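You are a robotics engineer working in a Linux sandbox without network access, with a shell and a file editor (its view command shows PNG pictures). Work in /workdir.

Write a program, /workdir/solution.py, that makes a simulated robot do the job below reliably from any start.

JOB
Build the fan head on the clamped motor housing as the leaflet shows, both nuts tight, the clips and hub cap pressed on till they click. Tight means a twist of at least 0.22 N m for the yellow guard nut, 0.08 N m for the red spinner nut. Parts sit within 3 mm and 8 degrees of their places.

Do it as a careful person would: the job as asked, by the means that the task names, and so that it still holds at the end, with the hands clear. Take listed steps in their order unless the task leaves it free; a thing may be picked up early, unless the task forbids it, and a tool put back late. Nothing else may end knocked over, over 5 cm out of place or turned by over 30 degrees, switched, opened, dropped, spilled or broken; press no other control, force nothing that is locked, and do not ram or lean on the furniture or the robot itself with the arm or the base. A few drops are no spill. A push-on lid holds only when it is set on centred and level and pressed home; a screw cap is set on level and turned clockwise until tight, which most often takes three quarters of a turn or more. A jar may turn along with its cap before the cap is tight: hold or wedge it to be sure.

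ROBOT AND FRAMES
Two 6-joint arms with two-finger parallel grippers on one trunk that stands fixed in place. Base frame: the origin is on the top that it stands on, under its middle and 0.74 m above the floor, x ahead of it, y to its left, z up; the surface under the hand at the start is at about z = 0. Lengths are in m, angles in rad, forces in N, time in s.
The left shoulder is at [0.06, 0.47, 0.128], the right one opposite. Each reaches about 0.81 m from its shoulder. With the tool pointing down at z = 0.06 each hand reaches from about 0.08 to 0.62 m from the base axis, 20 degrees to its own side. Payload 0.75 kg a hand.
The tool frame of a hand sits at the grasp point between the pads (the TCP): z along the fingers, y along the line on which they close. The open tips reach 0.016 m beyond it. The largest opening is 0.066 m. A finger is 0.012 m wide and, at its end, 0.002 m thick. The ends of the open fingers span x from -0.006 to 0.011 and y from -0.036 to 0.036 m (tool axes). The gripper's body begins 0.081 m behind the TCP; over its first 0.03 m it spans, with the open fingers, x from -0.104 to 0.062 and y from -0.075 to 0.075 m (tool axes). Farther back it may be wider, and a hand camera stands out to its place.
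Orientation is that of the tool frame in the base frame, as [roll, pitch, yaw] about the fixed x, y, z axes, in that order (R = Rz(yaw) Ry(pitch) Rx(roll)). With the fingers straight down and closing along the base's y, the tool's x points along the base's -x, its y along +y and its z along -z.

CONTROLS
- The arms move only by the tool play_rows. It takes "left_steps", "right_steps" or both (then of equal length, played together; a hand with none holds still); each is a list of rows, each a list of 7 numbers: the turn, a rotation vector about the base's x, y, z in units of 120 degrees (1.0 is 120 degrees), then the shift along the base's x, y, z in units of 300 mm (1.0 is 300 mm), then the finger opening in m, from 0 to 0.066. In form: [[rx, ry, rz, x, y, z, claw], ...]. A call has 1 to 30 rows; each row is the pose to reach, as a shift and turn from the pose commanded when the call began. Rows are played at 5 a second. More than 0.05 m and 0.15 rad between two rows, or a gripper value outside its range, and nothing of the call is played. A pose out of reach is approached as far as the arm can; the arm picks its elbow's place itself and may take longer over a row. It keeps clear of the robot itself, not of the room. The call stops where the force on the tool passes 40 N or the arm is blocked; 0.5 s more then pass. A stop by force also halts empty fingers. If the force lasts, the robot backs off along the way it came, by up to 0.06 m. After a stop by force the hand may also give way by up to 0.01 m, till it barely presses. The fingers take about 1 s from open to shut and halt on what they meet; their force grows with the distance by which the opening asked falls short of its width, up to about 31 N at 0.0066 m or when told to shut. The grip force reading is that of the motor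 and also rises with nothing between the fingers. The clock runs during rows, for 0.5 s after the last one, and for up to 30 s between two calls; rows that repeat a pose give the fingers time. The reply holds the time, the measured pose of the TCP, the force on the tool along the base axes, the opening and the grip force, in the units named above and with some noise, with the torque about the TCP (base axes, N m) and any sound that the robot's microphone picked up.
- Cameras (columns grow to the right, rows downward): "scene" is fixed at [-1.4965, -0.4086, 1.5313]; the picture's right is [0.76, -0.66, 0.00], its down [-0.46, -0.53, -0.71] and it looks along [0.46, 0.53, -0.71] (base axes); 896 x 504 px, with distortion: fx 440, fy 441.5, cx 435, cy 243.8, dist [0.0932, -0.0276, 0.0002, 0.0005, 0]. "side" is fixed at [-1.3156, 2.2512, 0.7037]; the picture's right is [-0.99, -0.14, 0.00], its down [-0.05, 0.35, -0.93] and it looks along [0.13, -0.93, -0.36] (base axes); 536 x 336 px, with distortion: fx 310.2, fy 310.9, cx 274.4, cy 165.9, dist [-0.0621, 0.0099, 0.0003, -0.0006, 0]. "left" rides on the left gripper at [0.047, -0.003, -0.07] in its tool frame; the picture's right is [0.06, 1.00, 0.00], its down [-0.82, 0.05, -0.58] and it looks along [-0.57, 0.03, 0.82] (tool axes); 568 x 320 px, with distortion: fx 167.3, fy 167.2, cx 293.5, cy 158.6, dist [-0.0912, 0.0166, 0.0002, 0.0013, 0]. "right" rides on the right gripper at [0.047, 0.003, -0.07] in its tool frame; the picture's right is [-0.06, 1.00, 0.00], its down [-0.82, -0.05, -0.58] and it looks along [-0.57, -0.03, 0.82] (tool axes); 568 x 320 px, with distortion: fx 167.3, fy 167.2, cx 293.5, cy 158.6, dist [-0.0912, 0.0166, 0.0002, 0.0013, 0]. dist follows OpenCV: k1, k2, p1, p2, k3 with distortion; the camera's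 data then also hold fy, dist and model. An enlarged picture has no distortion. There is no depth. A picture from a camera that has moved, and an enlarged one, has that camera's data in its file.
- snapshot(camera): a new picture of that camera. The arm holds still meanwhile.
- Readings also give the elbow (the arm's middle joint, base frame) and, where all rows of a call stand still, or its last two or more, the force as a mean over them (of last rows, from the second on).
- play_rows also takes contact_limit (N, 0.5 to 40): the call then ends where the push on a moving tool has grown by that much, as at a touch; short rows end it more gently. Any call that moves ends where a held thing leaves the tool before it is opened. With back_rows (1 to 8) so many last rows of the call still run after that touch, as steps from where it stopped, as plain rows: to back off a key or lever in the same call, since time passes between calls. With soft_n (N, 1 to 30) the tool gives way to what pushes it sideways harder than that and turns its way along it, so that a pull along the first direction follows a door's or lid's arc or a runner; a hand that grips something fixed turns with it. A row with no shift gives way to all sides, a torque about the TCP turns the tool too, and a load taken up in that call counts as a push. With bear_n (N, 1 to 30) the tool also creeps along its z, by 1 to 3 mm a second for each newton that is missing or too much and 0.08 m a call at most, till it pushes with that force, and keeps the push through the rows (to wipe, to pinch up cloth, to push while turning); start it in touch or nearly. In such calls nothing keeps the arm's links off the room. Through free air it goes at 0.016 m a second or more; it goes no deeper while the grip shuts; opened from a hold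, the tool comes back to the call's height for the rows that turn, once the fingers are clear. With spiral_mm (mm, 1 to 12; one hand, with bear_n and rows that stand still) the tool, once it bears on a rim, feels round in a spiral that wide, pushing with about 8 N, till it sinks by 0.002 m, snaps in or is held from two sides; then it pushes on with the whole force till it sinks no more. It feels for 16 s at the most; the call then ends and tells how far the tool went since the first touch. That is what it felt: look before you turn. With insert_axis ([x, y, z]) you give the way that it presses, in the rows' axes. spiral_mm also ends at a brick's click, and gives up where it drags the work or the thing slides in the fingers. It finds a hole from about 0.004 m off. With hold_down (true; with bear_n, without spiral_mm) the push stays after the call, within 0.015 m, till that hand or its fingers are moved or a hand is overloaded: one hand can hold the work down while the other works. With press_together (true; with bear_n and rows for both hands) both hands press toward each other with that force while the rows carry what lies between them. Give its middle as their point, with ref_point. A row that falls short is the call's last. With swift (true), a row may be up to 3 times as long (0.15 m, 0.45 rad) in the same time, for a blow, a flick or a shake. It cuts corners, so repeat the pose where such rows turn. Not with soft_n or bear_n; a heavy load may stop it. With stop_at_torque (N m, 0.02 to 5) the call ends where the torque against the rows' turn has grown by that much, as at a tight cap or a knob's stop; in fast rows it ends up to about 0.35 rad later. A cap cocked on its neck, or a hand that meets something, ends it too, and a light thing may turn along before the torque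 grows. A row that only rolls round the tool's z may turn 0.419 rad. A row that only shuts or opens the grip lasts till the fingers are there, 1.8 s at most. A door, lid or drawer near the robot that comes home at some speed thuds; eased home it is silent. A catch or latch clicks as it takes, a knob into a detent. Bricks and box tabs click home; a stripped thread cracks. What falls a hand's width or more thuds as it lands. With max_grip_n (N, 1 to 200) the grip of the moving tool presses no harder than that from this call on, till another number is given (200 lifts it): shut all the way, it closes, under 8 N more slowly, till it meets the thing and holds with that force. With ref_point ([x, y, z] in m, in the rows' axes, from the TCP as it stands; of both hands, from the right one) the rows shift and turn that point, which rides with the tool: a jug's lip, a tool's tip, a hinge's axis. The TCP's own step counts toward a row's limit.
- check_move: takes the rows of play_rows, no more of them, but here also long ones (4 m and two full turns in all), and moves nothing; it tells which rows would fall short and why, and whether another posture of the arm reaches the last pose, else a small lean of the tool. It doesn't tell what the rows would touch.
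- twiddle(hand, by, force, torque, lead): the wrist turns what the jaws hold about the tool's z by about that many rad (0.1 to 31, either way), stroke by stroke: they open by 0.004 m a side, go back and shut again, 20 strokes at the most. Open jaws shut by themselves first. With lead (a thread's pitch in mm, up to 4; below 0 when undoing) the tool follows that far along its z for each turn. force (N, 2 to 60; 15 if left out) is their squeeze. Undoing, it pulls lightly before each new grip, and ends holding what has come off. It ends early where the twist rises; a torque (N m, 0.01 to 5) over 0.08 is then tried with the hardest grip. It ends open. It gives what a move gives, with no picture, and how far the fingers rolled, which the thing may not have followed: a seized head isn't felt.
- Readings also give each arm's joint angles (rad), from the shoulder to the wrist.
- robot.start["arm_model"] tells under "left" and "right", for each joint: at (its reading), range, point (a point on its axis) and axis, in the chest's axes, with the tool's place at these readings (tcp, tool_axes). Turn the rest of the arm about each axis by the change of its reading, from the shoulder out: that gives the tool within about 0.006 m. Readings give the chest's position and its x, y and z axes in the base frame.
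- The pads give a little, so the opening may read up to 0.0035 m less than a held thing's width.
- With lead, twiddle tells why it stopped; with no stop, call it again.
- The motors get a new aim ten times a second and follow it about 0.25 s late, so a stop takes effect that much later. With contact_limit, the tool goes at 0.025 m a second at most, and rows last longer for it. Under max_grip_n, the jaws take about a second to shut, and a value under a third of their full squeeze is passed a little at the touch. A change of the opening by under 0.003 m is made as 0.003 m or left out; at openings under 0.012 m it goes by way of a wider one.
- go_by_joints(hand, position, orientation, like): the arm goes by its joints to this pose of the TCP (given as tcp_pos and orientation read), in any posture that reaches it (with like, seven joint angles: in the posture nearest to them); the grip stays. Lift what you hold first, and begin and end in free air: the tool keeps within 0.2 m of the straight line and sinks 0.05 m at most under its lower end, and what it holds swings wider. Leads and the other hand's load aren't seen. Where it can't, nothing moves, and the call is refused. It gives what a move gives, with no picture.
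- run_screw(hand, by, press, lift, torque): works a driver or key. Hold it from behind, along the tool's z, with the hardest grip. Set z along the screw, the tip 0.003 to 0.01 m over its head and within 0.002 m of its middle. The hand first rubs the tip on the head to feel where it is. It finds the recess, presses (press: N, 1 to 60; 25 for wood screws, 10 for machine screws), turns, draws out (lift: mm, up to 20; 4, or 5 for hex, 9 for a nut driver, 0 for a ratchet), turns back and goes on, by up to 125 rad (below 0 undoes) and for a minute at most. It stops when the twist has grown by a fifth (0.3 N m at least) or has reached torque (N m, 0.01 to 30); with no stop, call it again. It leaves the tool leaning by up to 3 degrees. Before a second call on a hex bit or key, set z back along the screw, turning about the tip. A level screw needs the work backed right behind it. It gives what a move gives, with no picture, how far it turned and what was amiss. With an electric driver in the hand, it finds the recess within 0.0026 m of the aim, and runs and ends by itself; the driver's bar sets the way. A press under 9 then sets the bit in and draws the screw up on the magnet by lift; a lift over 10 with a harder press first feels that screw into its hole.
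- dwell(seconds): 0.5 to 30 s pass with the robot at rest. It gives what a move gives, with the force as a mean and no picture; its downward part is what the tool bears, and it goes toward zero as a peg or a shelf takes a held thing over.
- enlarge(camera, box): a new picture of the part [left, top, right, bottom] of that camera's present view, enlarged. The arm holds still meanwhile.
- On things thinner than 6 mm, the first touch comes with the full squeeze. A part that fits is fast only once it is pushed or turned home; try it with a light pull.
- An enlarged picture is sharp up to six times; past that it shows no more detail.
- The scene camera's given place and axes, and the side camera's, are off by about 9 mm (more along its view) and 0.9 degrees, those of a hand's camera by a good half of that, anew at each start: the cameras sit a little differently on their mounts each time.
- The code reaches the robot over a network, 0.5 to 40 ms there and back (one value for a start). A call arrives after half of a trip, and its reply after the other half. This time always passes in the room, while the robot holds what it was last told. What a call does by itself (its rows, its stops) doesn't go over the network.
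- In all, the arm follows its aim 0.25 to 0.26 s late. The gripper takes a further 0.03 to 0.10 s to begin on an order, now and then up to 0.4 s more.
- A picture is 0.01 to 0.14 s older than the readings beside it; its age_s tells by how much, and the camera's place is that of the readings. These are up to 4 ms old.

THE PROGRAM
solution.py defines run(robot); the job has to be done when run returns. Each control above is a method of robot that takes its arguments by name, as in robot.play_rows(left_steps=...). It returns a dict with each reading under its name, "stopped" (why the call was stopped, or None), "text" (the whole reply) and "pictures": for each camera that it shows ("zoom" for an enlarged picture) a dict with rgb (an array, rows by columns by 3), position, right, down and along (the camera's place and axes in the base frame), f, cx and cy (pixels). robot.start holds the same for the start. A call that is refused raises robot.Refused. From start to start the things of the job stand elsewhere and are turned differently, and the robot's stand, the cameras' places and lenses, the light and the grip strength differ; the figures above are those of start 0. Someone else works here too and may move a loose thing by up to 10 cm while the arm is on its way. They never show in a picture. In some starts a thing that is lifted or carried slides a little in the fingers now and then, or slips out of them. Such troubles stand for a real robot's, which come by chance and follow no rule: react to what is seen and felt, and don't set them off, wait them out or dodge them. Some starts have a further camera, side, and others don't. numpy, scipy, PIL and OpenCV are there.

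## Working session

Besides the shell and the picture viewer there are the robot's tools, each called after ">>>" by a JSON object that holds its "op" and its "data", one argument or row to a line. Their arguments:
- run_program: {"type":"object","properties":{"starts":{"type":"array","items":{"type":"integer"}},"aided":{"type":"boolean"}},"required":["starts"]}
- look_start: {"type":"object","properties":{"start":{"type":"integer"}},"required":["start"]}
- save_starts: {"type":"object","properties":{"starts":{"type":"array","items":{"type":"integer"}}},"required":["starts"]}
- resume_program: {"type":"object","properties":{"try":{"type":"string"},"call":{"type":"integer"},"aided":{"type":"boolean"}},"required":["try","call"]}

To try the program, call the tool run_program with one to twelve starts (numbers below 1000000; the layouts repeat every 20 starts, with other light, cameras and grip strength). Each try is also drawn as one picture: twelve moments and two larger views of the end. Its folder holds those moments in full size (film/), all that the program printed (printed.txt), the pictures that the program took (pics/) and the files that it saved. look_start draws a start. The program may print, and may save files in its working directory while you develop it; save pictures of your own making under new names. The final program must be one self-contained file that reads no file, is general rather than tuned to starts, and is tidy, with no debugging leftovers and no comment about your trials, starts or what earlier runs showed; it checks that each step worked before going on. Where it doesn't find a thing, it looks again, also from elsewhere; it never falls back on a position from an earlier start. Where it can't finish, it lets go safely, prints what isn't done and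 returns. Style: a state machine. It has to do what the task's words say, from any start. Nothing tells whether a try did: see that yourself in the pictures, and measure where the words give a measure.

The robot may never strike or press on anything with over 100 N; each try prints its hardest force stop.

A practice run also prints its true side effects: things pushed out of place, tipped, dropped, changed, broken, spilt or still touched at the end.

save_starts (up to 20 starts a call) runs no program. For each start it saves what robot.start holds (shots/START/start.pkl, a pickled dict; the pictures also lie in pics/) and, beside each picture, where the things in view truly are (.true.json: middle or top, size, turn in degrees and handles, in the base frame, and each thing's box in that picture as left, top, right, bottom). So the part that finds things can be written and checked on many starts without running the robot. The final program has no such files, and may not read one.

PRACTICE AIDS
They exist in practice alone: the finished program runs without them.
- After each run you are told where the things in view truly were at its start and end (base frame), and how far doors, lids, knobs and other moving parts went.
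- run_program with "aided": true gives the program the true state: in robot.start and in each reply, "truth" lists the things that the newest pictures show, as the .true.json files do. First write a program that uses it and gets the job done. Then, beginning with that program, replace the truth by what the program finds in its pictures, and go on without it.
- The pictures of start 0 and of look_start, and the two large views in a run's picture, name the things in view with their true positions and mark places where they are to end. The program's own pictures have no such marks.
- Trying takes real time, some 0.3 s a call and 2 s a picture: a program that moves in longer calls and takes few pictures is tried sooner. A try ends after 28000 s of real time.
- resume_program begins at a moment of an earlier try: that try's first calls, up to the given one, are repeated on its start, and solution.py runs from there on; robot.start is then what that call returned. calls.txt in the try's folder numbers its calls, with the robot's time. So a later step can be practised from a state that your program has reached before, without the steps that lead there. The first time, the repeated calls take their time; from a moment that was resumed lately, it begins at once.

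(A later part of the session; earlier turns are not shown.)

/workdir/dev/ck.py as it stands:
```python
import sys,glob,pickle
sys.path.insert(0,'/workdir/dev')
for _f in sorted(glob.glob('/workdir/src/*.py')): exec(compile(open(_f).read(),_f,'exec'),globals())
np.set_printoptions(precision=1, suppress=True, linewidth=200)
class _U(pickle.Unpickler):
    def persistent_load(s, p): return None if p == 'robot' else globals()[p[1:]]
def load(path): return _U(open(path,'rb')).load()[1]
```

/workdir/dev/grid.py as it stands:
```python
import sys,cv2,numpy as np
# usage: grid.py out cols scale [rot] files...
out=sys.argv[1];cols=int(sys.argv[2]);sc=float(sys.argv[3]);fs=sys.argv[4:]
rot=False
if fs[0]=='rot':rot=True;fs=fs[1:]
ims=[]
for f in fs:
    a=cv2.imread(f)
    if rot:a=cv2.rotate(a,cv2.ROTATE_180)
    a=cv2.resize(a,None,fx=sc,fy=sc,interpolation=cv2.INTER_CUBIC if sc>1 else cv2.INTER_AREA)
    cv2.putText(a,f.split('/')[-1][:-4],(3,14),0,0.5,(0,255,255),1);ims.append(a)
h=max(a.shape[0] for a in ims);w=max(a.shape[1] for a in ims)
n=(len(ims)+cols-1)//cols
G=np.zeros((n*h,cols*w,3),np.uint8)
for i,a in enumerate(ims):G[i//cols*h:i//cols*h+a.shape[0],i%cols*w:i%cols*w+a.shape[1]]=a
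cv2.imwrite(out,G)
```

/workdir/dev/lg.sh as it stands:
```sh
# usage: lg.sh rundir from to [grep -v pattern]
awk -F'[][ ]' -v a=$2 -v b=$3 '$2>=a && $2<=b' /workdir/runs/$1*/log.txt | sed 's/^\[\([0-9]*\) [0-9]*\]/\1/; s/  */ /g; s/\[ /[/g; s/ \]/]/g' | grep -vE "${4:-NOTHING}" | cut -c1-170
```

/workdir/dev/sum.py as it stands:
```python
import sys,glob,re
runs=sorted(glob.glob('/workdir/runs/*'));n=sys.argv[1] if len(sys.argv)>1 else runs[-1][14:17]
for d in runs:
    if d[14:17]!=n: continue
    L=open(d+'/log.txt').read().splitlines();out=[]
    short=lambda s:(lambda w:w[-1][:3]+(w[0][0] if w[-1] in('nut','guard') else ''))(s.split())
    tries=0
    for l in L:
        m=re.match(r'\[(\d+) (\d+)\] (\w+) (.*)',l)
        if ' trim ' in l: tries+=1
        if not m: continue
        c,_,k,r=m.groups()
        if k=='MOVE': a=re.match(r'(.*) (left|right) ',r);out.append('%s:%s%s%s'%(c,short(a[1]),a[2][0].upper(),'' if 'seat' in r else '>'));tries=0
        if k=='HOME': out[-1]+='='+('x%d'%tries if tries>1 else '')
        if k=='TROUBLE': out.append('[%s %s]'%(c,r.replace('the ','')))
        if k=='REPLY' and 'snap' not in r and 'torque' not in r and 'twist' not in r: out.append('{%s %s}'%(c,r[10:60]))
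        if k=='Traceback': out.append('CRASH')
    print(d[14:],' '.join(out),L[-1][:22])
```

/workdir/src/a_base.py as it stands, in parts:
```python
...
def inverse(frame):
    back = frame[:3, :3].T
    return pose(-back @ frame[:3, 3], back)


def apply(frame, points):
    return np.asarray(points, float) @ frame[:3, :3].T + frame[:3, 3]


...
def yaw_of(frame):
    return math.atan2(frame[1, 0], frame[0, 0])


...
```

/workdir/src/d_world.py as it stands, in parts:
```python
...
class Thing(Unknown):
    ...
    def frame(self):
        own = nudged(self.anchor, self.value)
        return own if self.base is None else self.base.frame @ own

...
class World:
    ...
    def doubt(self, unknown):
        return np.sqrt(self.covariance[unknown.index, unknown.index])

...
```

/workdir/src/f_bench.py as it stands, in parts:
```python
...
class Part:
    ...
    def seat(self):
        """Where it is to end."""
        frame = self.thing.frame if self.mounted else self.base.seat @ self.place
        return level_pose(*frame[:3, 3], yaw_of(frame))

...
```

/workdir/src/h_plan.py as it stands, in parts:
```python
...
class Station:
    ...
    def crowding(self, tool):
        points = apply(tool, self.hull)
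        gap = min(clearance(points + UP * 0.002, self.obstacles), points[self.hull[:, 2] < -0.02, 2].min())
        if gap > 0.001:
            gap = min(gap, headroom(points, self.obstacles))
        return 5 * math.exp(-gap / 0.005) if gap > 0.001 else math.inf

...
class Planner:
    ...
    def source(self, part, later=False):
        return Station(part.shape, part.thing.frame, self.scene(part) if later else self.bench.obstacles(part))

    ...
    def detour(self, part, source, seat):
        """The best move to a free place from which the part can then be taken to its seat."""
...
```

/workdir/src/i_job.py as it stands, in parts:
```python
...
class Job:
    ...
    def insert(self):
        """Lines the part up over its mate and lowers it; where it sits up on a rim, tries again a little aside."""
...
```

```bash
cd /workdir; python3 dev/sum.py 036
```

```text
036_start60 66:motR= 92:nutrR> 109:cliR> 125:guagL= 147:nutyL=x5 212:rotL= 238:nutrR=x9 334:guawR [383 insert white front guard does not go on] 392:guawR [446 insert white front guard does not go on] 454:guawR [508 insert white front guard does not go on] 517:guawR [566 insert white front guard does not go on] [575 1034] cpu 31.2648
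036_start61 70:motR= 92:nutrR> [98 grasp fingers did not get down to red spinner nut] 104:nutrR> [110 grasp fingers did not get down to red spinner nut] 116:nutrR> [122 grasp fingers did not get down to red spinner nut] 128:nutrR> [134 grasp fingers did not get down to red spinner nut] 140:nutrR> [146 grasp fingers did not get down to red spinner nut] 152:nutrR> [158 grasp fingers did not get down to red spinner nut] 164:nutrR> [170 grasp fingers did not get down to red spinner nut] 176:nutrR> [182 grasp fingers did not get down to red spinner nut] [186 294] cpu 25.29872
036_start62 75:motR= 98:nutrL> 115:cliR> 133:cliR> 149:guagL= 173:nutyL> 191:nutyR=x5 262:rotL= 287:nutrR=x8 374:guawR= 394:cliR= 420:cliR [445 verify blue guard clip is not home] 448:cliR= 464:cliR= 493:cliR [521 verify blue guard clip is not home] 524:cliL {542 stopped in row 2 (left hand): the force on the too} [546 verify blue guard clip is not home] 549:cliL {565 stopped in row 2 (left hand): the force on the too} [569 verify blue guard clip is not home] 572:cliL {588 stopped in row 2 (left hand): the force on the too} [592 verify blue guard clip is not home] 595:cliL {613 stopped in row 2 (left hand): the force on the too} [617 verify blue guard clip is not home] 620:cliL {634 stopped in row 2 (left hand): the force on the too} [638 verify blue guard clip is not home] 641:cliL {657 stopped in row 2 (left hand): the force on the too} [661 verify blue guard clip is not home] 664:cliL {682 stopped in row 2 (left hand): the force on the too} [686 verify blue guard clip is not home] [690 1168] cpu 36.4966
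036_start63 68:motL= 96:cliR> 115:guagL= 137:nutyL=x5 197:rotL= 221:nutrL> [223 approach red spinner nut is not where it was] 229:nutrR> 248:nutrL=x8 342:guawR= 366:cliR= 393:cliR= 421:cliR [448 verify blue guard clip is not home] 451:cliL= 469:cliR> 487:cliL [491 approach blue guard clip is not where it was] 499:cliL= 526:capR=x2 [560 1035] cpu 35.1996
036_start64 [32 survey left camera did not see housing and a guard well] 105:motR= 129:cliL> 147:cliR> 168:cliR> 185:guagL= 211:nutyL=x5 273:rotL= 299:nutrR> 316:nutrL=x8 398:guawR= 419:cliL [450 verify blue guard clip is not home] 453:cliL [455 approach blue guard clip is not where it was] 459:cliL= 475:cliL {500 stopped in row 2 (left hand): the held thing left } [503 verify blue guard clip is not home] 506:cliL= 521:cliR= 547:cliR [575 verify blue guard clip is not home] 578:cliR= 600:capR= [626 1100] cpu 42.1090
036_start65 73:motL= 101:cliL> 118:cliL> 136:guagL= 156:nutyL=x5 215:rotL= 239:nutrL> 256:nutrL=x8 339:guawR= 364:cliL= 390:cliL= 417:cliR= 447:cliR= 477:capR= [503 890] cpu 32.43002
036_start66 63:motL= 91:cliL> 108:cliL> 124:cliL> 140:guagL {148 stopped in row 8 (left hand): the held thing left } [148 lift grey rear guard is not in fingers] 154:guagL= 180:nutyL=x5 242:rotL= 265:nutrR> 283:nutrL=x8 379:guawR= 398:cliL= 423:cliL [456 verify blue guard clip is not home] 459:cliL= 477:cliL {506 None thud []} [512 verify blue guard clip is not where it was left] 524:cliR= 549:cliR= 572:capR= [604 1069] cpu 36.2398
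036_start67 61:motL= 84:cliR> 103:guagL= 125:nutyL=x5 186:rotL= 211:nutrR=x8 299:guawR= 318:cliR= 344:cliR= 371:cliR= 399:cliR= 426:capR= [457 863] cpu 24.05446
036_start68 64:motL= 89:cliL> 106:guagL= 128:nutyL> 145:nutyR=x5 211:rotL= 235:nutrR=x8 315:guawR= 335:cliR [366 verify blue guard clip is not home] 369:cliR= 386:cliL= 414:cliR= 441:cliR [445 approach blue guard clip is not where it was] 451:cliR [477 verify blue guard clip is not home] 480:cliL= 497:capR= [525 925] cpu 27.20754
036_start69 69:motL= 93:cliR> 111:cliR> 127:cliR> 144:guagL= 169:nutyL=x5 225:rotL= 249:nutrR> 269:nutrR=x8 355:guawR= 374:cliR= 400:cliR= 428:cliR= 454:cliR {480 stopped in row 2 (right hand): the force on the to} [484 verify blue guard clip is not home] 487:cliL= 507:capR= [532 969] cpu 34.25773
```

```bash
cd /workdir; grep -n "MOVE\|TROUBLE" runs/036_start61/log.txt | head -6 | cut -c1-170; n=$(grep -m1 "MOVE red" runs/036_start61/log.txt | sed 's/^\[\([0-9]*\).*/\1/'); sh dev/lg.sh 036_start61 $n $((n+22))
```

```text
48:[70 74] MOVE fan motor right effort 2.2 from [222.2 -27.3  -0. ] to seat lean 0.00 
82:[92 107] MOVE red spinner nut right effort 6.7 from [401.9 -25.8   0. ] to [ 100. -120.] lean 0.00 
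90:[98 120] TROUBLE grasp the fingers did not get down to the red spinner nut
97:[104 130] MOVE red spinner nut right effort 6.7 from [401.6 -26.1  -0. ] to [ 100. -120.] lean 0.00 
105:[110 144] TROUBLE grasp the fingers did not get down to the red spinner nut
112:[116 154] MOVE red spinner nut right effort 6.7 from [401.6 -25.8   0. ] to [ 100. -120.] lean 0.00 
92 look fan motor 0.88 n 44/114 moved [0. 0.3 -0.2 3.4 2.2 -0.]
92 HOME fan motor [0.3 -0. -0.3] [-3.7 -2.7]
92 STATE choose 
92 MOVE red spinner nut right effort 6.7 from [401.9 -25.8 0.] to [100. -120.] lean 0.00 
92 STATE approach red spinner nut
94 look red spinner nut 0.98 n 47/48 moved [-0.2 0.1 0.2 -0.1 -0.1 -0.1]
95 glide miss [0.9 -0.1 -1.3] [-4.3 -1.5 0.3] F [-2. -2.2 -2.5] w 35.7
96 look red spinner nut 1.00 n 48/48 moved [-0.1 0.3 0.1 -0.3 0.1 -0.1]
96 STATE grasp red spinner nut
97 glide miss [-0.2 2.4 5.8] [9.3 -1.9 2.6] F [0. 1. 2.] w 35.7
98 glide miss [-0.3 2.1 5.8] [18. -3.6 10.2] F [6.1 8.8 4.2] w 35.7
98 TROUBLE grasp the fingers did not get down to the red spinner nut
98 STATE recover red spinner nut
99 push 0 F [10.4 14. 4.8] w 35.7
100 fingers 35.7
101 glide miss [0.4 -1. -3.2] [-3.8 1.8 -2.4] F [-2.2 -3.4 -2.] w 35.7
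101 STATE choose 
104 spot red spinner nut 0.96 n 44/46 moved [-0.8 -1.2 -0.1 -0. -0. 0.]
104 MOVE red spinner nut right effort 6.7 from [401.6 -26.1 -0.] to [100. -120.] lean 0.00 
104 STATE approach red spinner nut
106 look red spinner nut 0.98 n 47/48 moved [0.3 0.4 0. -0.3 0. 0.1]
107 glide miss [0.7 0.1 -0.2] [2.3 4.5 0.3] F [3.4 5.5 -0.7] w 35.7
108 look red spinner nut 1.00 n 48/48 moved [-0.1 0.3 0.1 -0.1 -0.1 0.]
108 STATE grasp red spinner nut
109 glide miss [-0.7 1.2 5.5] [12.2 -8.3 -3.6] F [-0.1 -0.7 3.6] w 35.7
110 glide miss [0.5 2.6 6.4] [14.9 -0.3 -4.7] F [2.9 3.7 5.7] w 35.7
110 TROUBLE grasp the fingers did not get down to the red spinner nut
110 STATE recover red spinner nut
111 push 0 F [0.7 0.8 0.] w 35.7
112 fingers 35.7
113 glide miss [0.6 -0.3 -1.7] [-5. 4.6 -2.] F [-4.1 -6. -3.1] w 35.7
113 STATE choose 
```

```bash
cd /workdir/runs/036_start61; ls | head -150 | tr '\n' ' ' | cut -c1-1500; python3 /workdir/dev/grid.py /workdir/dev/a.png 3 1 s094_nutr.jpg s096_nutr.jpg p10*_all.jpg s104_nutr.jpg s108_nutr.jpg; ls pics | head -5; ls film
```

```text
calls.txt ck_052_choose.pkl ck_081_insert.pkl ck_092_choose.pkl ck_101_choose.pkl ck_113_choose.pkl ck_125_choose.pkl ck_137_choose.pkl ck_149_choose.pkl ck_161_choose.pkl ck_173_choose.pkl ck_185_choose.pkl film film.png log.txt p005_all.jpg p005_all.pkl p015_all.jpg p015_all.pkl p021_all.jpg p021_all.pkl p054_all.jpg p054_all.pkl p062_all.jpg p062_all.pkl p067_all.jpg p067_all.pkl p069_all.jpg p069_all.pkl p103_all.jpg p103_all.pkl p115_all.jpg p115_all.pkl p127_all.jpg p127_all.pkl p139_all.jpg p139_all.pkl p151_all.jpg p151_all.pkl p163_all.jpg p163_all.pkl p175_all.jpg p175_all.pkl pics printed.txt s001_fingersf.jpg s001_fingersf.pkl s002_fingersf.jpg s002_fingersf.pkl s006_leafletl.jpg s006_leafletl.pkl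 s007_housingm.jpg s007_housingm.pkl s008_housingm.jpg s008_housingm.pkl s009_housingm.jpg s009_housingm.pkl s010_guardw.jpg s010_guardw.pkl s011_guardg.jpg s011_guardg.pkl s012_guardg.jpg s012_guardg.pkl s013_guardg.jpg s013_guardg.pkl s016_housingm.jpg s016_housingm.pkl s017_housingm.jpg s017_housingm.pkl s018_housingm.jpg s018_housingm.pkl s019_guardg.jpg s019_guardg.pkl s022_housingm.jpg s022_housingm.pkl s024_guardg.jpg s024_guardg.pkl s025_housingm.jpg s025_housingm.pkl s027_guardg.jpg s027_guardg.pkl s028_housingm.jpg s028_housingm.pkl s030_guardg.jpg s030_guardg.pkl s031_housingm.jpg s031_housingm.pkl s033_guardg.jpg s033_guardg.pkl s034_housingm.jpg s034_housingm.pkl s036_guardg.jpg s036_guardg.pkl s037_housingm.jpg s037_housingm.pkl s040_guardw.jpg s040_guardw.p
000_left.json
000_left.png
000_right.json
000_right.png
000_scene.json
00_0s.png
01_19s.png
02_39s.png
03_58s.png
04_77s.png
05_96s.png
06_114s.png
07_139s.png
08_169s.png
09_206s.png
10_253s.png
11_294s.png
```

View /workdir/dev/a.png

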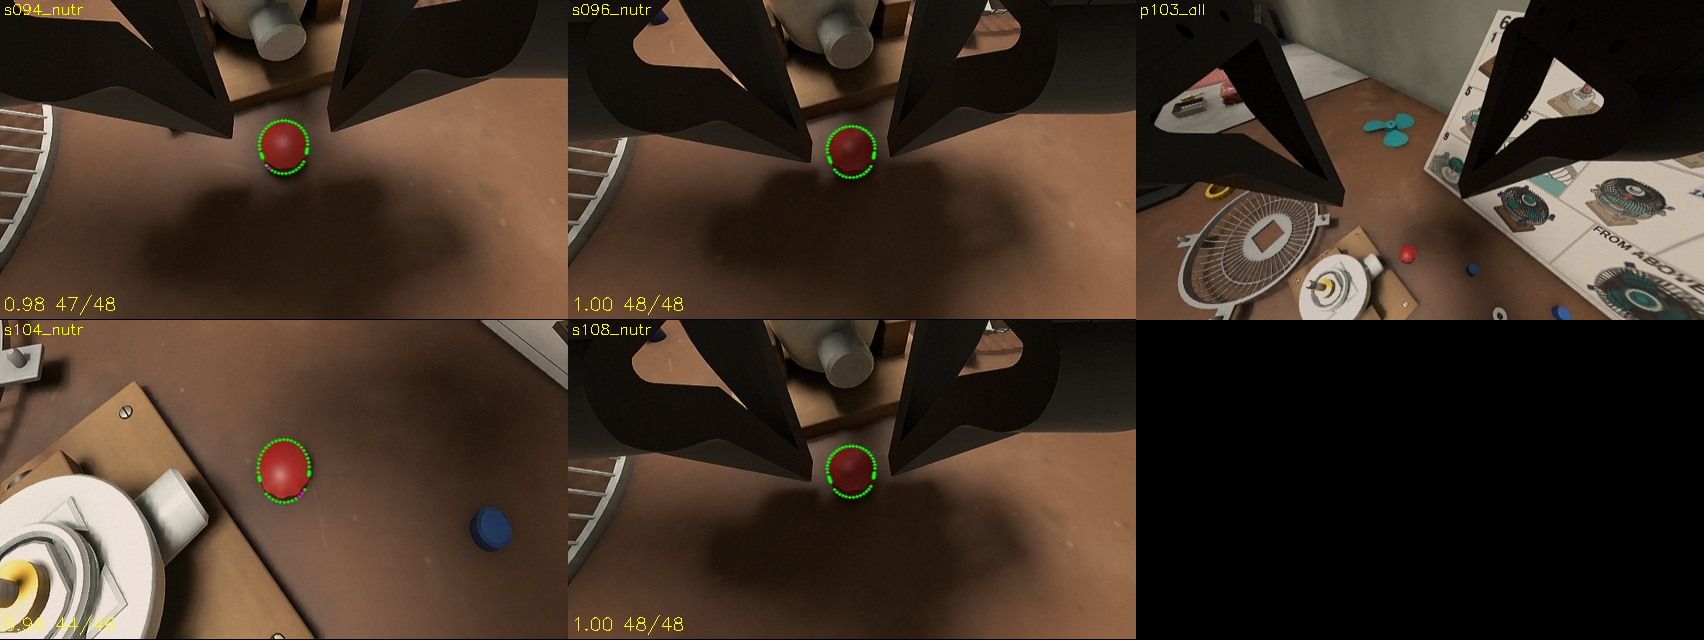

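```bash
cd /workdir; cat > dev/t.py <<'E'
import sys;sys.path.insert(0,'/workdir/dev')
from ck import *
J=load('runs/036_start61/ck_092_choose.pkl');p=J.parts[4];m=J.planner.detour(p,J.planner.source(p),J.planner.seat(p))
t=p.thing.frame@m.grip;print('shaft top in tool axes',apply(inverse(t),apply(J.parts[0].thing.frame,[0,0,.077]))*1e3,m.source.crowding(t))
E
python3 dev/t.py; sh dev/lg.sh 036_start60 334 384 | cut -c1-130
```

```text
shaft top in tool axes [ -91.1   12.7 -105.8] 0.5641315038658121
334 look red spinner nut 0.92 n 45/49 moved [-1. 0. -1.3 -6.6 -4.3 -0.1]
334 HOME red spinner nut [1.3 -0.4 -0.9] [0.9 -5.8]
334 STATE choose 
334 MOVE white front guard right effort 0.6 from [155.5 -197.3 0.] to seat lean 0.15 
334 STATE approach white front guard
336 look white front guard 0.99 n 119/162 moved [-0.3 0.1 -0.2 1.2 1.2 -0.5]
337 glide miss [0.2 -0.2 1.] [-3.2 -1.3 0.2] F [0.4 -0.7 -1.] w 45.8
338 look white front guard 0.96 n 68/137 moved [-0.1 0.4 -0.4 1.7 -2.2 -0.8]
338 STATE grasp white front guard
339 glide miss [0.3 -0.2 -0.6] [-0.4 -1.8 -0.3] F [-0.5 1.8 -2.7] w 45.8
340 fingers 32.8
341 regard white front guard 0.94 0.94 n 49/127 moved [0. -0.3 -0.7 -4.1 -0.5 0.1]
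341 held [-3.1 0. 58.6] [150. 2.6 -988.7]
341 STATE lift white front guard
342 glide miss [0.2 -0.5 -0.9] [4.7 1.9 -3.6] F [2.4 3.8 -1.2] w 32.8
343 glide miss [0.2 0.2 -0.5] [1.2 -0.2 0.2] F [3. 5.6 -2.] w 32.8
344 glide miss [-0.8 -0.5 0.6] [-1.1 -1.8 4.6] F [0. -1.3 -2.4] w 32.8
345 regard white front guard 0.94 0.94 n 48/126 moved [0. -0. -0. -0.3 -0.1 -0.]
345 held [-3.2 -0. 58.6] [150.2 2.9 -988.7]
345 STATE carry white front guard
347 regard white front guard 0.86 0.87 n 45/127 moved [0. 0.1 -0.1 -0.7 2.4 0.4]
347 held [-3.2 0. 58.6] [149.8 3. -988.7]
347 STATE insert white front guard
348 glide h 13.8 miss [1.1 0.4 -4.2] [9.6 1.8 -1.5] F [4.7 9.8 3.4] w 32.8
349 regard white front guard 0.86 0.87 n 45/127 moved [0. 0.1 -0.2 -0.8 3. 0.3]
349 look nothing to see
350 glide h 13.5 miss [0.2 0.7 -4.5] [5.8 2.2 -1.6] F [2.3 3.7 -0.4] w 32.8
350 trim h 13.5 miss [-0. 0.4 -2.5] [5.8 2.2 -1.6] F [2.3 3.7 -0.4]
351 glide h 13.2 miss [-0.2 -0.2 5.2] [-9.1 -4.9 -1.8] F [-3.2 -4.2 -1.6] w 32.8
352 glide h 18.2 miss [-0.1 0.5 0.2] [-0.1 1. 4.4] F [-3.2 -6.4 -5.] w 32.8
353 regard white front guard 0.90 0.90 0.90 n 47/127 moved [-0.2 -0.1 0. -1.3 2.7 0.8]
353 look nothing to see
356 trim h 18.8 miss [0.1 0.4 0.6] [-0.3 1.7 0.9] F [-2.9 -5.6 -4.2]
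357 glide h 12.5 miss [-0.3 0.5 -0.8] [1.5 -2.3 2.7] F [6.8 14.8 9.] w 32.8
358 glide h 12.2 miss [-0.3 0.6 5.3] [-5.5 -4.4 2.6] F [-0.9 -0.2 2.7] w 32.8
359 glide h 16.4 miss [-0.7 0.1 -1.6] [3.7 1.8 0.9] F [4.4 8.9 2.5] w 32.8
360 regard white front guard 0.88 0.88 0.88 n 46/127 moved [-0.1 -0.4 0. -7.1 1.7 0.7]
360 look nothing to see
365 trim h 18.6 miss [0.3 -0.3 2.1] [9. -5.6 1.2] F [0.4 2.4 -0.8]
366 glide h 12.5 miss [-0. -0.1 -0.6] [-0.1 3.4 1.] F [-0.6 -1.1 -1.7] w 32.8
367 glide h 12.1 miss [0.2 -0.3 5.1] [-12.3 -5.8 2.6] F [6.1 11. 10.4] w 32.8
368 glide h 18.1 miss [0.4 -0.3 0.1] [-0.7 -0.8 5.] F [3.3 5.6 0.7] w 32.8
369 regard white front guard 0.88 0.88 0.88 n 45/127 moved [-0.2 -0.7 0.2 -10.7 4.8 0.9]
369 look nothing to see
370 trim h 18.6 miss [0.1 0.4 0.4] [5.2 8. 3.8] F [0.4 -0.2 -1.9]
371 glide h 12.4 miss [0.4 0.3 -0.7] [-1. 3.1 -1.5] F [6.6 10.8 3.9] w 32.8
372 glide h 12.7 miss [0.3 -0.1 5.9] [-8.1 -5.1 0.1] F [-2. -3.5 0.4] w 32.8
373 glide h 19.1 miss [-0.6 0.9 1.1] [1. 1.1 -1.3] F [-0.6 0.3 -2.] w 32.8
374 regard white front guard 0.88 0.87 0.87 n 45/127 moved [-0.1 -0.1 0.1 -1.8 2.1 0.5]
374 look nothing to see
375 trim h 19.8 miss [-0.3 0.3 0.7] [0.5 1. 1.4] F [-2.5 -4.5 -5.]
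376 glide h 14.9 miss [1.8 0.4 0.6] [-2.1 -3.9 -0.9] F [2.7 4.3 0.9] w 32.8
377 glide h 13.2 miss [0.2 -0. 3.8] [-9.6 -2.1 2.] F [-0.1 -0.7 0.6] w 32.8
378 glide h 12.3 miss [0. -0.2 4.6] [-8.7 -2.1 2.9] F [-6.3 -12. -6.4] w 32.8
379 glide h 16.0 miss [0.6 -0.3 -2.] [4.5 1.1 1.3] F [5.5 8.6 1.7] w 32.8
380 regard white front guard 0.86 0.86 0.86 n 43/127 moved [-0.1 -0.4 0.1 -7.1 1.6 0.5]
380 look nothing to see
381 trim h 16.2 miss [-0.4 0. 0.1] [10.6 6.8 2.] F [2.9 4.8 2.2]
382 glide h 12.4 miss [0.2 0.3 1.7] [-2.6 -0.5 3.4] F [7.5 12.3 7.5] w 32.8
383 glide h 12.2 miss [0.2 0.3 5.3] [-9.6 -2.5 3.3] F [7.4 13.4 12.8] w 32.8
383 TROUBLE insert the white front guard does not go on
383 STATE recover white front guard
384 push 0 F [5.9 11.4 6.4] w 32.8
384 STATE carry white front guard
```

```bash
cd /workdir; cat > dev/t.py <<'E'
import sys;sys.path.insert(0,'/workdir/dev')
from ck import *
import glob
for s in range(60,70):
    fs=[f for f in sorted(glob.glob(f'runs/036_start{s}/ck_*_insert.pkl'))]
    for f in fs:
        J=load(f)
        if J.part is J.front:
            print(s,f[-14:-11],'housing',J.housing.thing.position*1e3,'%.1f'%math.degrees(yaw_of(J.housing.thing.frame)),'rear',J.rear.thing.position*1e3,'%.1f'%math.degrees(yaw_of(J.rear.thing.frame)),'doubt',J.bench.world.doubt(J.rear.thing)*1e3);break
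E
python3 dev/t.py; cd runs/036_start60; python3 /workdir/dev/grid.py /workdir/dev/a.png 3 1 s147_guardg.jpg s349_guardw.jpg s353_guardw.jpg s341_guardw.jpg s360_guardw.jpg s380_guardw.jpg; grep -h "rear" log.txt | cut -c1-150 | tail -12
```

```text
60 347 housing [254.7 -21.7   0. ] -0.0 rear [254.1 -21.2  70.1] 85.5 doubt [0.2 0.2 0.2 3.6 3.  7. ]
62 387 housing [369.7 -22.5  -0. ] -0.5 rear [369.5 -22.5  69.8] -0.7 doubt [0.2 0.2 0.2 2.6 2.7 2.9]
63 356 housing [303.6  30.5   0. ] 0.3 rear [302.9  30.4  69.7] 0.2 doubt [0.2 0.2 0.2 3.1 2.9 3.5]
64 411 housing [319.4  29.4   0.2] 0.4 rear [319.   30.3  69.8] -89.5 doubt [0.2 0.2 0.2 2.9 2.9 3. ]
65 353 housing [259.6  32.4   0.1] -0.0 rear [258.9  32.7  69.9] 90.3 doubt [0.2 0.2 0.2 3.  2.7 2.8]
66 391 housing [305.   37.3   0.3] 1.0 rear [304.3  38.   69.9] 1.1 doubt [0.2 0.2 0.2 3.2 3.  3.3]
67 310 housing [306.6 -22.6   0. ] -0.4 rear [306.5 -23.3  69.5] -89.9 doubt [0.2 0.2 0.2 2.7 2.6 2.6]
68 328 housing [362. -22.   0.] -0.1 rear [362.  -22.2  69.6] -0.2 doubt [0.2 0.2 0.2 2.8 3.  3. ]
69 366 housing [260.5 -20.9  -0. ] 0.1 rear [259.7 -20.7  70. ] 0.2 doubt [0.2 0.2 0.2 2.9 2.7 2.7]
[133 184] STATE lift grey rear guard
[135 187] regard grey rear guard 0.15 0.79 n 63/224 moved [   6.8   -0.1  -22.2  -52.8 -222.2  -20.8]
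[135 187] STATE carry grey rear guard
[137 192] regard grey rear guard 0.90 0.93 n 76/224 moved [ 0.7  0.2 -0.1 -0.6 -6.9 -2.9]
[137 192] STATE insert grey rear guard
[139 195] regard grey rear guard 0.89 0.89 n 72/224 moved [ 0.1 -0.1 -0.2 -0.3 -2.6  0.3]
[144 203] STATE release grey rear guard
[146 207] STATE verify grey rear guard
[147 207] look grey rear guard 0.70 n 69/224 moved [  0.3  -0.2  -0.5  -0.7  -2.4 -77.8]
[147 207] HOME grey rear guard [-0.2  0.3 -0.1] [ 0.4 -1.3]
[161 228] look grey rear guard 0.60 n 58/232 moved [ 0.1 -0.1 -0.3 -2.  -3.   0.6]
[227 372] look grey rear guard 0.27 n 26/232 moved [ 0.2 -0.1  0.1 -3.5 -1.3  8.5]
```

View /workdir/dev/a.png

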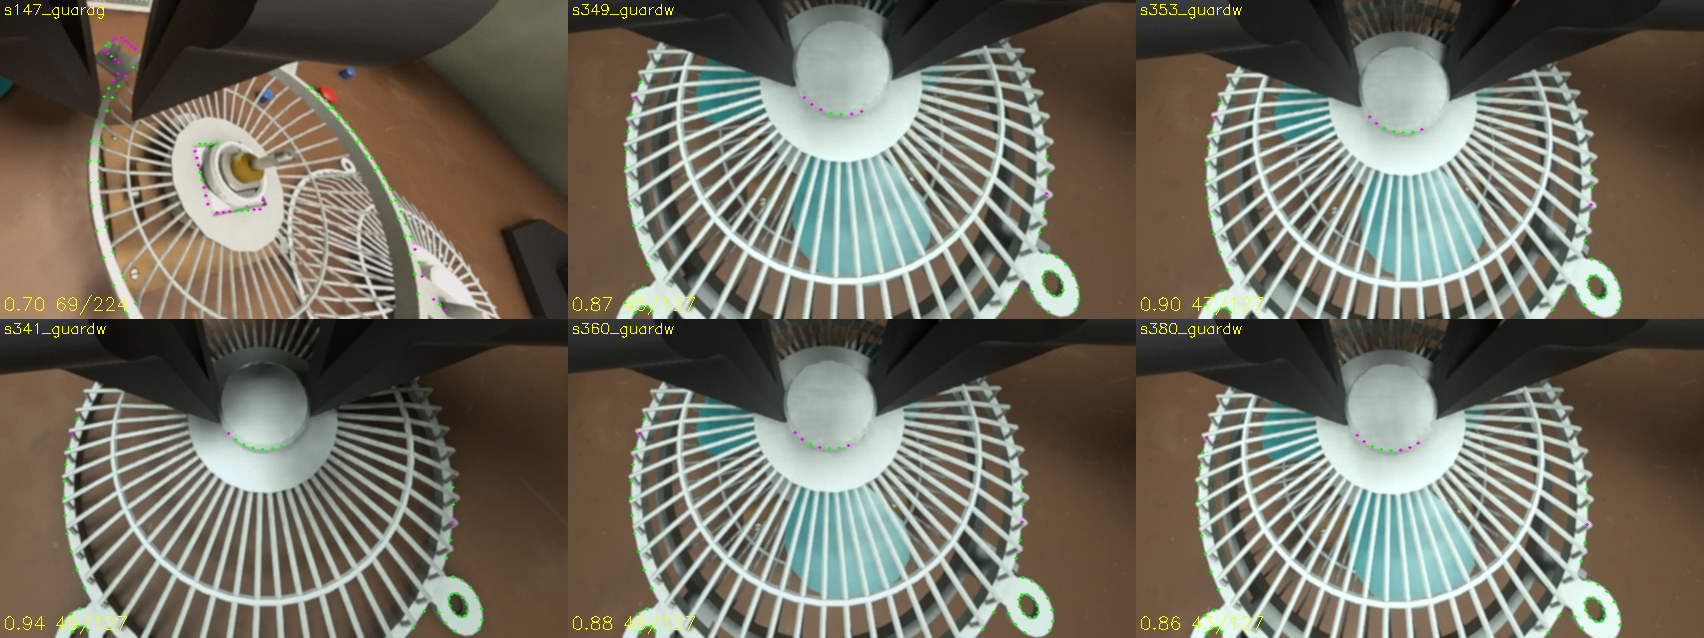

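```bash
cd /workdir; sh dev/lg.sh 036_start62 505 570 'STATE|held|fingers' | cut -c1-125
```

```text
506 regard blue guard clip 0.83 0.81 n 50/80 moved [0.1 -0. -0. 0. 0.5 -0.]
507 glide h 17.3 miss [-0.1 -0.1 3.3] [-2.4 -4.4 0.6] F [4.8 7.2 1.7] w 13.3
508 regard blue guard clip 0.83 0.83 n 50/80 moved [0. -0. -0. 0.1 0.3 -0.]
509 look guard pin 0.90 n 43/48 moved [0.4 0.7 -1.1 1.3 3.2 15.5]
511 trim h 22.5 miss [0.2 -0. 4.4] [4.1 -15.3 0.5] F [-6.5 -10.3 -5.5]
512 glide h 21.4 miss [0.6 0.1 4.4] [-1.2 -10.6 -2.3] F [7.9 11.8 5.] w 13.3
513 glide h 11.3 miss [-0.6 -0.4 -4.6] [0. 12.4 -3.4] F [-5.9 -7.2 -6.2] w 13.3
514 glide h 6.4 miss [-0.3 -0.6 0.6] [-1.9 -1.6 -3.] F [11.1 16.2 9.1] w 13.3
515 push 8 h 1.3 F [16.7 25.6 12.8] w 13.3
516 push 12 h 0.7 F [17.8 21.9 15.1] w 13.3
517 push 15 h -4.0 F [14.8 20.4 16.8] w 13.3
518 push 0 h -3.1 F [12.9 17.9 5.6] w 13.0
520 glide miss [0.3 0.2 2.7] [0.7 -4. 0.5] F [2.1 3.1 1.7] w 23.2
521 look blue guard clip 0.90 n 72/80 moved [-2.3 0.5 -0.4 2.1 6.6 -0.6]
521 TROUBLE verify the blue guard clip is not home
522 push 0 F [-2.8 -3.3 -2.2] w 23.2
524 glide miss [0.8 1.2 -2.5] [-0.9 -1.1 -4.4] F [11.4 17.9 6.4] w 27.0
524 MOVE blue guard clip left effort 8.5 from [445.7 52.6 105.5] to seat lean -0.12 TAMP
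527 look blue guard clip 0.92 n 72/78 moved [0.6 -1.2 0.8 0.5 -3.3 0.]
528 glide miss [-0.5 -0.9 -3.2] [-0.9 1.1 -4.4] F [10.8 -12.7 4.7] w 27.0
529 look blue guard clip 0.83 n 65/78 moved [0.4 -0.5 0.3 -1.8 -1. 0.1]
531 glide miss [0.8 -0.3 -2.] [1.3 2.2 0.4] F [9.5 -10.7 3.7] w 4.3
534 trim miss [-0. -0.2 9.2] [3.7 6.2 -3.4] F [-5.7 7. -4.9]
535 glide miss [0.4 0.5 1.4] [-0.2 2.4 -4.3] F [-10.8 11.9 -6.4] w 4.3
536 glide miss [0.7 0.1 0.9] [0.7 -0.9 2.5] F [11.4 -12.2 5.5] w 4.3
537 glide miss [0.7 -0.1 4.7] [7. -9.7 2.1] F [14. -15.1 11.6] w 4.3
538 push 12 F [12.9 -12.2 19.2] w 4.3
539 push 15 F [15. -14.5 21.4] w 4.3
540 push 18 F [12. -10.9 22.2] w 4.3
541 push 21 F [19.3 -16.7 28.5] w 4.3
542 REPLY play_rows stopped in row 2 (left hand): the force on the tool passed its limit at 40 N (the readings are from after
542 push 24 F [7.2 -8.4 6.4] w 4.0
543 push 0 F [7.8 -7.3 4.9] w 4.0
544 glide miss [-0.3 0.7 -2.1] [-6.4 8.8 1.2] F [7.8 -7.7 4.1] w 4.3
546 look blue guard clip 0.89 n 70/79 moved [-1. -0.8 2.1 1.7 -0.1 -0.5]
546 TROUBLE verify the blue guard clip is not home
547 push 0 F [-5.4 6.1 -4.7] w 27.3
549 glide miss [-0.8 0.4 -2.4] [-3.3 4.7 2.4] F [9.3 -9.6 4.7] w 27.3
549 MOVE blue guard clip left effort 8.4 from [446.7 52.1 106.6] to seat lean -0.12 TAMP
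551 look blue guard clip 0.90 n 69/77 moved [0.4 -0.2 0. 0.6 1.5 0.1]
552 glide miss [0.7 -0.7 1.3] [-2.3 -3.5 -2.2] F [-6.2 7.7 -3.3] w 27.3
553 look blue guard clip 0.85 n 66/78 moved [0.3 -0.8 0.1 -0.7 0.1 0.1]
555 glide miss [-0.6 -0.7 -1.6] [0.4 1.8 -3.4] F [-3.2 3.3 -2.9] w 4.3
558 trim miss [0.1 -0.4 1.7] [-5.2 -2.3 -0.6] F [-3.2 3.1 -2.7]
559 glide miss [0.3 -0.6 3.4] [0.1 -9.2 -0.] F [9.7 -10.3 6.8] w 4.3
560 glide miss [0.2 -0.4 4.5] [2.1 -9.2 -1.3] F [-4. 5.6 -0.9] w 4.7
561 push 12 F [14.1 -13. 19.9] w 4.7
562 push 15 F [8. -7.1 19.1] w 4.7
563 push 18 F [16.7 -14.7 25.6] w 4.7
564 push 21 F [17.4 -17.4 29.7] w 4.3
565 REPLY play_rows stopped in row 2 (left hand): the force on the tool passed its limit at 40 N (the readings are from after
565 push 24 F [11.8 -12.4 8.5] w 4.3
566 push 0 F [11.1 -10.8 8.3] w 4.3
567 glide miss [-1.2 1.5 -2.9] [-7.4 8.8 0.9] F [-1.3 1.5 -0.3] w 4.3
569 look blue guard clip 0.91 n 71/78 moved [-1.1 -0.3 2. -1.4 1. -0.5]
569 TROUBLE verify the blue guard clip is not home
570 push 0 F [-11.4 12.5 -6.7] w 27.3
```

```bash
cd /workdir; echo 66; sh dev/lg.sh 036_start66 490 512 'STATE|held|fingers' | cut -c1-120; echo 64; sh dev/lg.sh 036_start64 449 459 'STATE|held|fingers' | cut -c1-120;  sh dev/lg.sh 036_start64 490 503 'STATE|fingers' | cut -c1-120; echo 63;  sh dev/lg.sh 036_start63 487 499 'STATE|held|fingers' | cut -c1-120; echo 68; sh dev/lg.sh 036_start68 441 451 'STATE|held|fingers' | cut -c1-120
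```

```text
66
490 glide h 13.6 miss [0.7 -0.4 -0.3] [5. -2.4 2.4] F [0.1 1.1 -3.1] w 13.5
491 regard blue guard clip 0.63 0.63 n 38/76 moved [0. 0. -0.1 0.3 1.4 -0.]
491 look nothing to see
492 trim h 19.2 miss [0.1 0.2 5.6] [5. -2. -0.1] F [-5.4 20.9 -8.]
493 glide h 12.3 miss [0.4 0.4 -1.4] [4.6 1.1 2.7] F [-1.9 7. -4.7] w 13.5
494 glide h 8.8 miss [0.2 0.1 1.9] [-2.7 0.5 3.] F [-3.4 12.9 -6.5] w 13.5
495 glide h 10.3 miss [-0.4 0.4 6.3] [-5.5 -5.2 -1.] F [0.6 -3. 1.7] w 13.2
496 glide h 12.8 miss [-0.4 0. -1.2] [3.5 1.2 2.6] F [1.6 -6.3 0.8] w 13.2
497 regard blue guard clip 0.52 0.71 0.62 n 37/75 moved [1.2 0.1 -4.9 5.6 -6.8 -7.3]
497 look nothing to see
498 glide h 14.5 miss [0.4 -0.3 0.5] [-2. -0.7 1.1] F [4.8 -19.5 6.9] w 13.2
500 trim h 17.2 miss [-0.1 -0.1 5.2] [-1.8 -1.7 -1.1] F [5. -19. 6.3]
501 glide h 11.0 miss [0.1 0.6 -0.7] [-0.3 1.4 3.7] F [2.8 -9.9 1.7] w 13.2
502 glide h 5.9 miss [-0.5 0.6 0.5] [0.8 -0.2 0.4] F [0.6 -0.3 -1.4] w 13.2
503 push 8 h -1.8 F [0.7 -3.5 2.] w 13.2
504 push 12 h -5.3 F [6.4 -22.4 17.3] w 13.2
505 push 0 h -5.1 F [7.8 -24.7 8.8] w 13.2
506 REPLY play_rows None thud []
507 glide miss [-0.4 0.8 -3.6] [6.3 4.2 2.6] F [5.9 -22.5 6.] w 23.1
508 look blue guard clip 0.13 n 7/73 moved [-0.4 3. -3. -3.8 -0. 0.5]
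510 look blue guard clip 0.14 n 11/78 moved [2.7 -3.6 -0.5 1.2 0.9 -0.5]
512 look blue guard clip 0.13 n 10/78 moved [-2.8 1.9 -2.4 -4.5 -3.5 0.3]
512 TROUBLE verify the blue guard clip is not where it was left
64
449 glide miss [0.1 -1.3 -0.5] [-1.5 -0.5 -1.3] F [8.5 -9.5 3.9] w 23.0
450 look blue guard clip 0.82 n 65/79 moved [0. 0.3 -0. 2.7 -4.3 0.2]
450 TROUBLE verify the blue guard clip is not home
451 push 0 F [4.7 -4.4 2.2] w 23.0
453 glide miss [-1.4 -0.2 0.2] [6.9 1.2 -0.5] F [-1.6 0.2 -1.4] w 27.0
453 MOVE blue guard clip left effort 0.7 from [394.4 107.6 106.5] to seat lean 0.00 TAMP
455 look blue guard clip 0.24 n 18/76 moved [0.7 -0.2 -0.4 1. 1. 0.1]
455 TROUBLE approach the blue guard clip is not where it was
456 push 0 F [-5.8 7.9 -5.2] w 27.0
458 glide miss [-0.5 0. 0.2] [-1.4 0.6 -1.3] F [-1.4 1.7 -2.2] w 27.0
459 look blue guard clip 0.97 n 73/75 moved [-0.3 0.3 -2.2 -1.3 1.8 0.2]
459 MOVE blue guard clip left effort 0.8 from [394.1 106.6 106.7] to seat lean 0.00 TAMP
490 look guard pin 0.74 n 50/72 moved [-0.7 2.1 -0.3 0.4 -2.4 -21.5]
491 glide h 15.9 miss [-0.1 0.1 -0.8] [2. -2.2 -2.3] F [-1.1 -0.6 -2.5] w 14.1
491 trim h 15.9 miss [-0.1 0. 1.2] [2. -2.2 -2.3] F [-1.1 -0.6 -2.5]
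492 glide h 11.2 miss [-0.3 0.5 0.8] [0.9 0.3 3.6] F [0.6 -1.9 0.5] w 14.1
493 glide h 6.6 miss [-0.4 0.9 0.9] [2.6 -0.1 3.4] F [-2.2 3.1 -3.4] w 14.1
494 push 8 h 6.5 F [5.6 -6.9 5.4] w 14.1
495 push 12 h 3.3 F [6.5 -4.5 5.9] w 13.5
496 push 15 h 1.9 F [9.3 -12.6 14.6] w 13.1
497 push 18 h 0.5 F [11.9 -17.2 20.3] w 13.1
498 push 20 h -1.0 F [10.4 -16.9 18.9] w 13.1
499 push 22 h -3.5 F [9.6 -15. 19.] w 13.1
500 REPLY play_rows stopped in row 2 (left hand): the held thing left the tool; the commanded pose is now the measured o
500 push 0 h -10.8 F [-1. 0.3 -1.5] w 0.0
502 glide miss [0.1 1.1 -3.] [-5.2 5.5 -0.1] F [3. -4.5 1.9] w 23.0
503 look blue guard clip 0.76 n 61/80 moved [-0.3 -0.6 -0.8 6.9 1.1 -0.]
503 TROUBLE verify the blue guard clip is not home
63
487 look blue guard clip 0.98 n 48/49 moved [0.2 -0.3 0.1 0.1 -0. 0.1]
487 MOVE blue guard clip left effort 2.2 from [99.8 -78.1 0.1] to seat lean 0.00 
491 look blue guard clip 0.18 n 14/77 moved [0.5 -0.9 0.4 0.4 0.6 0.7]
491 TROUBLE approach the blue guard clip is not where it was
492 push 0 F [-0.7 -0.7 0.8] snap w 27.0
494 glide miss [0.4 0.1 -5.1] [-3.7 8.4 -4.7] F [1.5 -16.6 3.6] w 27.0
499 spot blue guard clip 0.92 n 68/74 moved [-2.5 -1.5 0.2 0.1 -0.3 -0.]
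499 MOVE blue guard clip left effort 2.2 from [100.6 -77.9 0.] to seat lean 0.00 
68
441 look blue guard clip 0.88 n 69/78 moved [-1.1 -1.3 0.5 -1.7 -0. 0.]
441 HOME blue guard clip [-0.6 -0.9 0.7] [-0.4 1.]
441 MOVE blue guard clip right effort 6.0 from [513.3 -264.3 -0.] to seat lean -0.45 
443 look blue guard clip 0.79 n 63/80 moved [0.5 -0.9 -0.5 -0.2 0.3 0.1]
444 glide miss [-0.1 -0.1 0.4] [-2.2 1.5 1.2] F [2.6 0.5 -0.9] w 27.4
445 look blue guard clip 0.05 n 4/80 moved [-0.1 0. -0.1 -0.1 -0.2 0.1]
445 TROUBLE approach the blue guard clip is not where it was
446 push 0 F [-1.8 -0.8 -2.1] snap w 27.4
448 glide miss [-0.5 -0.8 -1.4] [2.7 3.7 -1.6] F [-4.3 -2.9 -3.8] w 27.4
451 spot blue guard clip 0.80 n 60/75 moved [0. -0.2 0. 0.2 -0.8 -0.]
451 MOVE blue guard clip right effort 6.0 from [479.9 -218. 0.] to seat lean -0.45 
```

```bash
cd /workdir/runs; python3 /workdir/dev/grid.py /workdir/dev/a.png 3 1 036_start66/s491_clipb.jpg 036_start66/s497_clipb.jpg 036_start66/s508_clipb.jpg 036_start64/s455_clipb.jpg 036_start63/s491_clipb.jpg 036_start68/s445_clipb.jpg 036_start64/s490_ping.jpg 036_start62/s529_clipb.jpg 036_start62/s546_clipb.jpg; sh ../dev/lg.sh 036_start66 477 490 'STATE|fingers' | cut -c1-120
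```

```text
477 look blue guard clip 0.95 n 74/78 moved [-1.3 4.1 0.1 0.9 -1.5 -0.3]
477 HOME blue guard clip [-3.2 2. 0.2] [0.8 -1.1]
477 MOVE blue guard clip left effort 2.8 from [380.5 199.4 -0.] to seat lean 0.15 
479 look blue guard clip 0.95 n 57/60 moved [-0.7 0.3 -0. -0.6 -0.9 0.]
480 glide miss [-0.6 -0.1 -0.5] [-1.5 3.8 1.] F [-3.6 2.7 -2.4] w 27.0
481 look blue guard clip 0.93 n 68/73 moved [-0.9 0.7 -0.2 -1. -0.9 0.1]
482 glide miss [-0.8 0.6 -0.9] [-4.7 0.1 1.2] F [-3.4 1.4 -2.3] w 27.0
484 regard blue guard clip 0.95 0.97 n 57/75 moved [-0.5 1.4 -0.2 -1.6 -1.5 -49.3]
484 held [3.3 0.4 20.] [146. 4.4 -989.3]
485 glide miss [0.2 -0.2 0.1] [-1.9 -3.9 -0.5] F [3.9 -2.5 -1.7] w 13.5
486 regard blue guard clip 0.98 0.98 n 59/76 moved [0. -0. 0. 0. -0.2 0.]
486 held [3.2 0.4 19.9] [146.3 4.4 -989.2]
489 regard blue guard clip 0.67 0.63 n 40/76 moved [-0. -0. -0. 0.8 1.8 0.]
489 held [3.3 0.4 20.] [144.5 3.6 -989.5]
490 glide h 13.6 miss [0.7 -0.4 -0.3] [5. -2.4 2.4] F [0.1 1.1 -3.1] w 13.5
```

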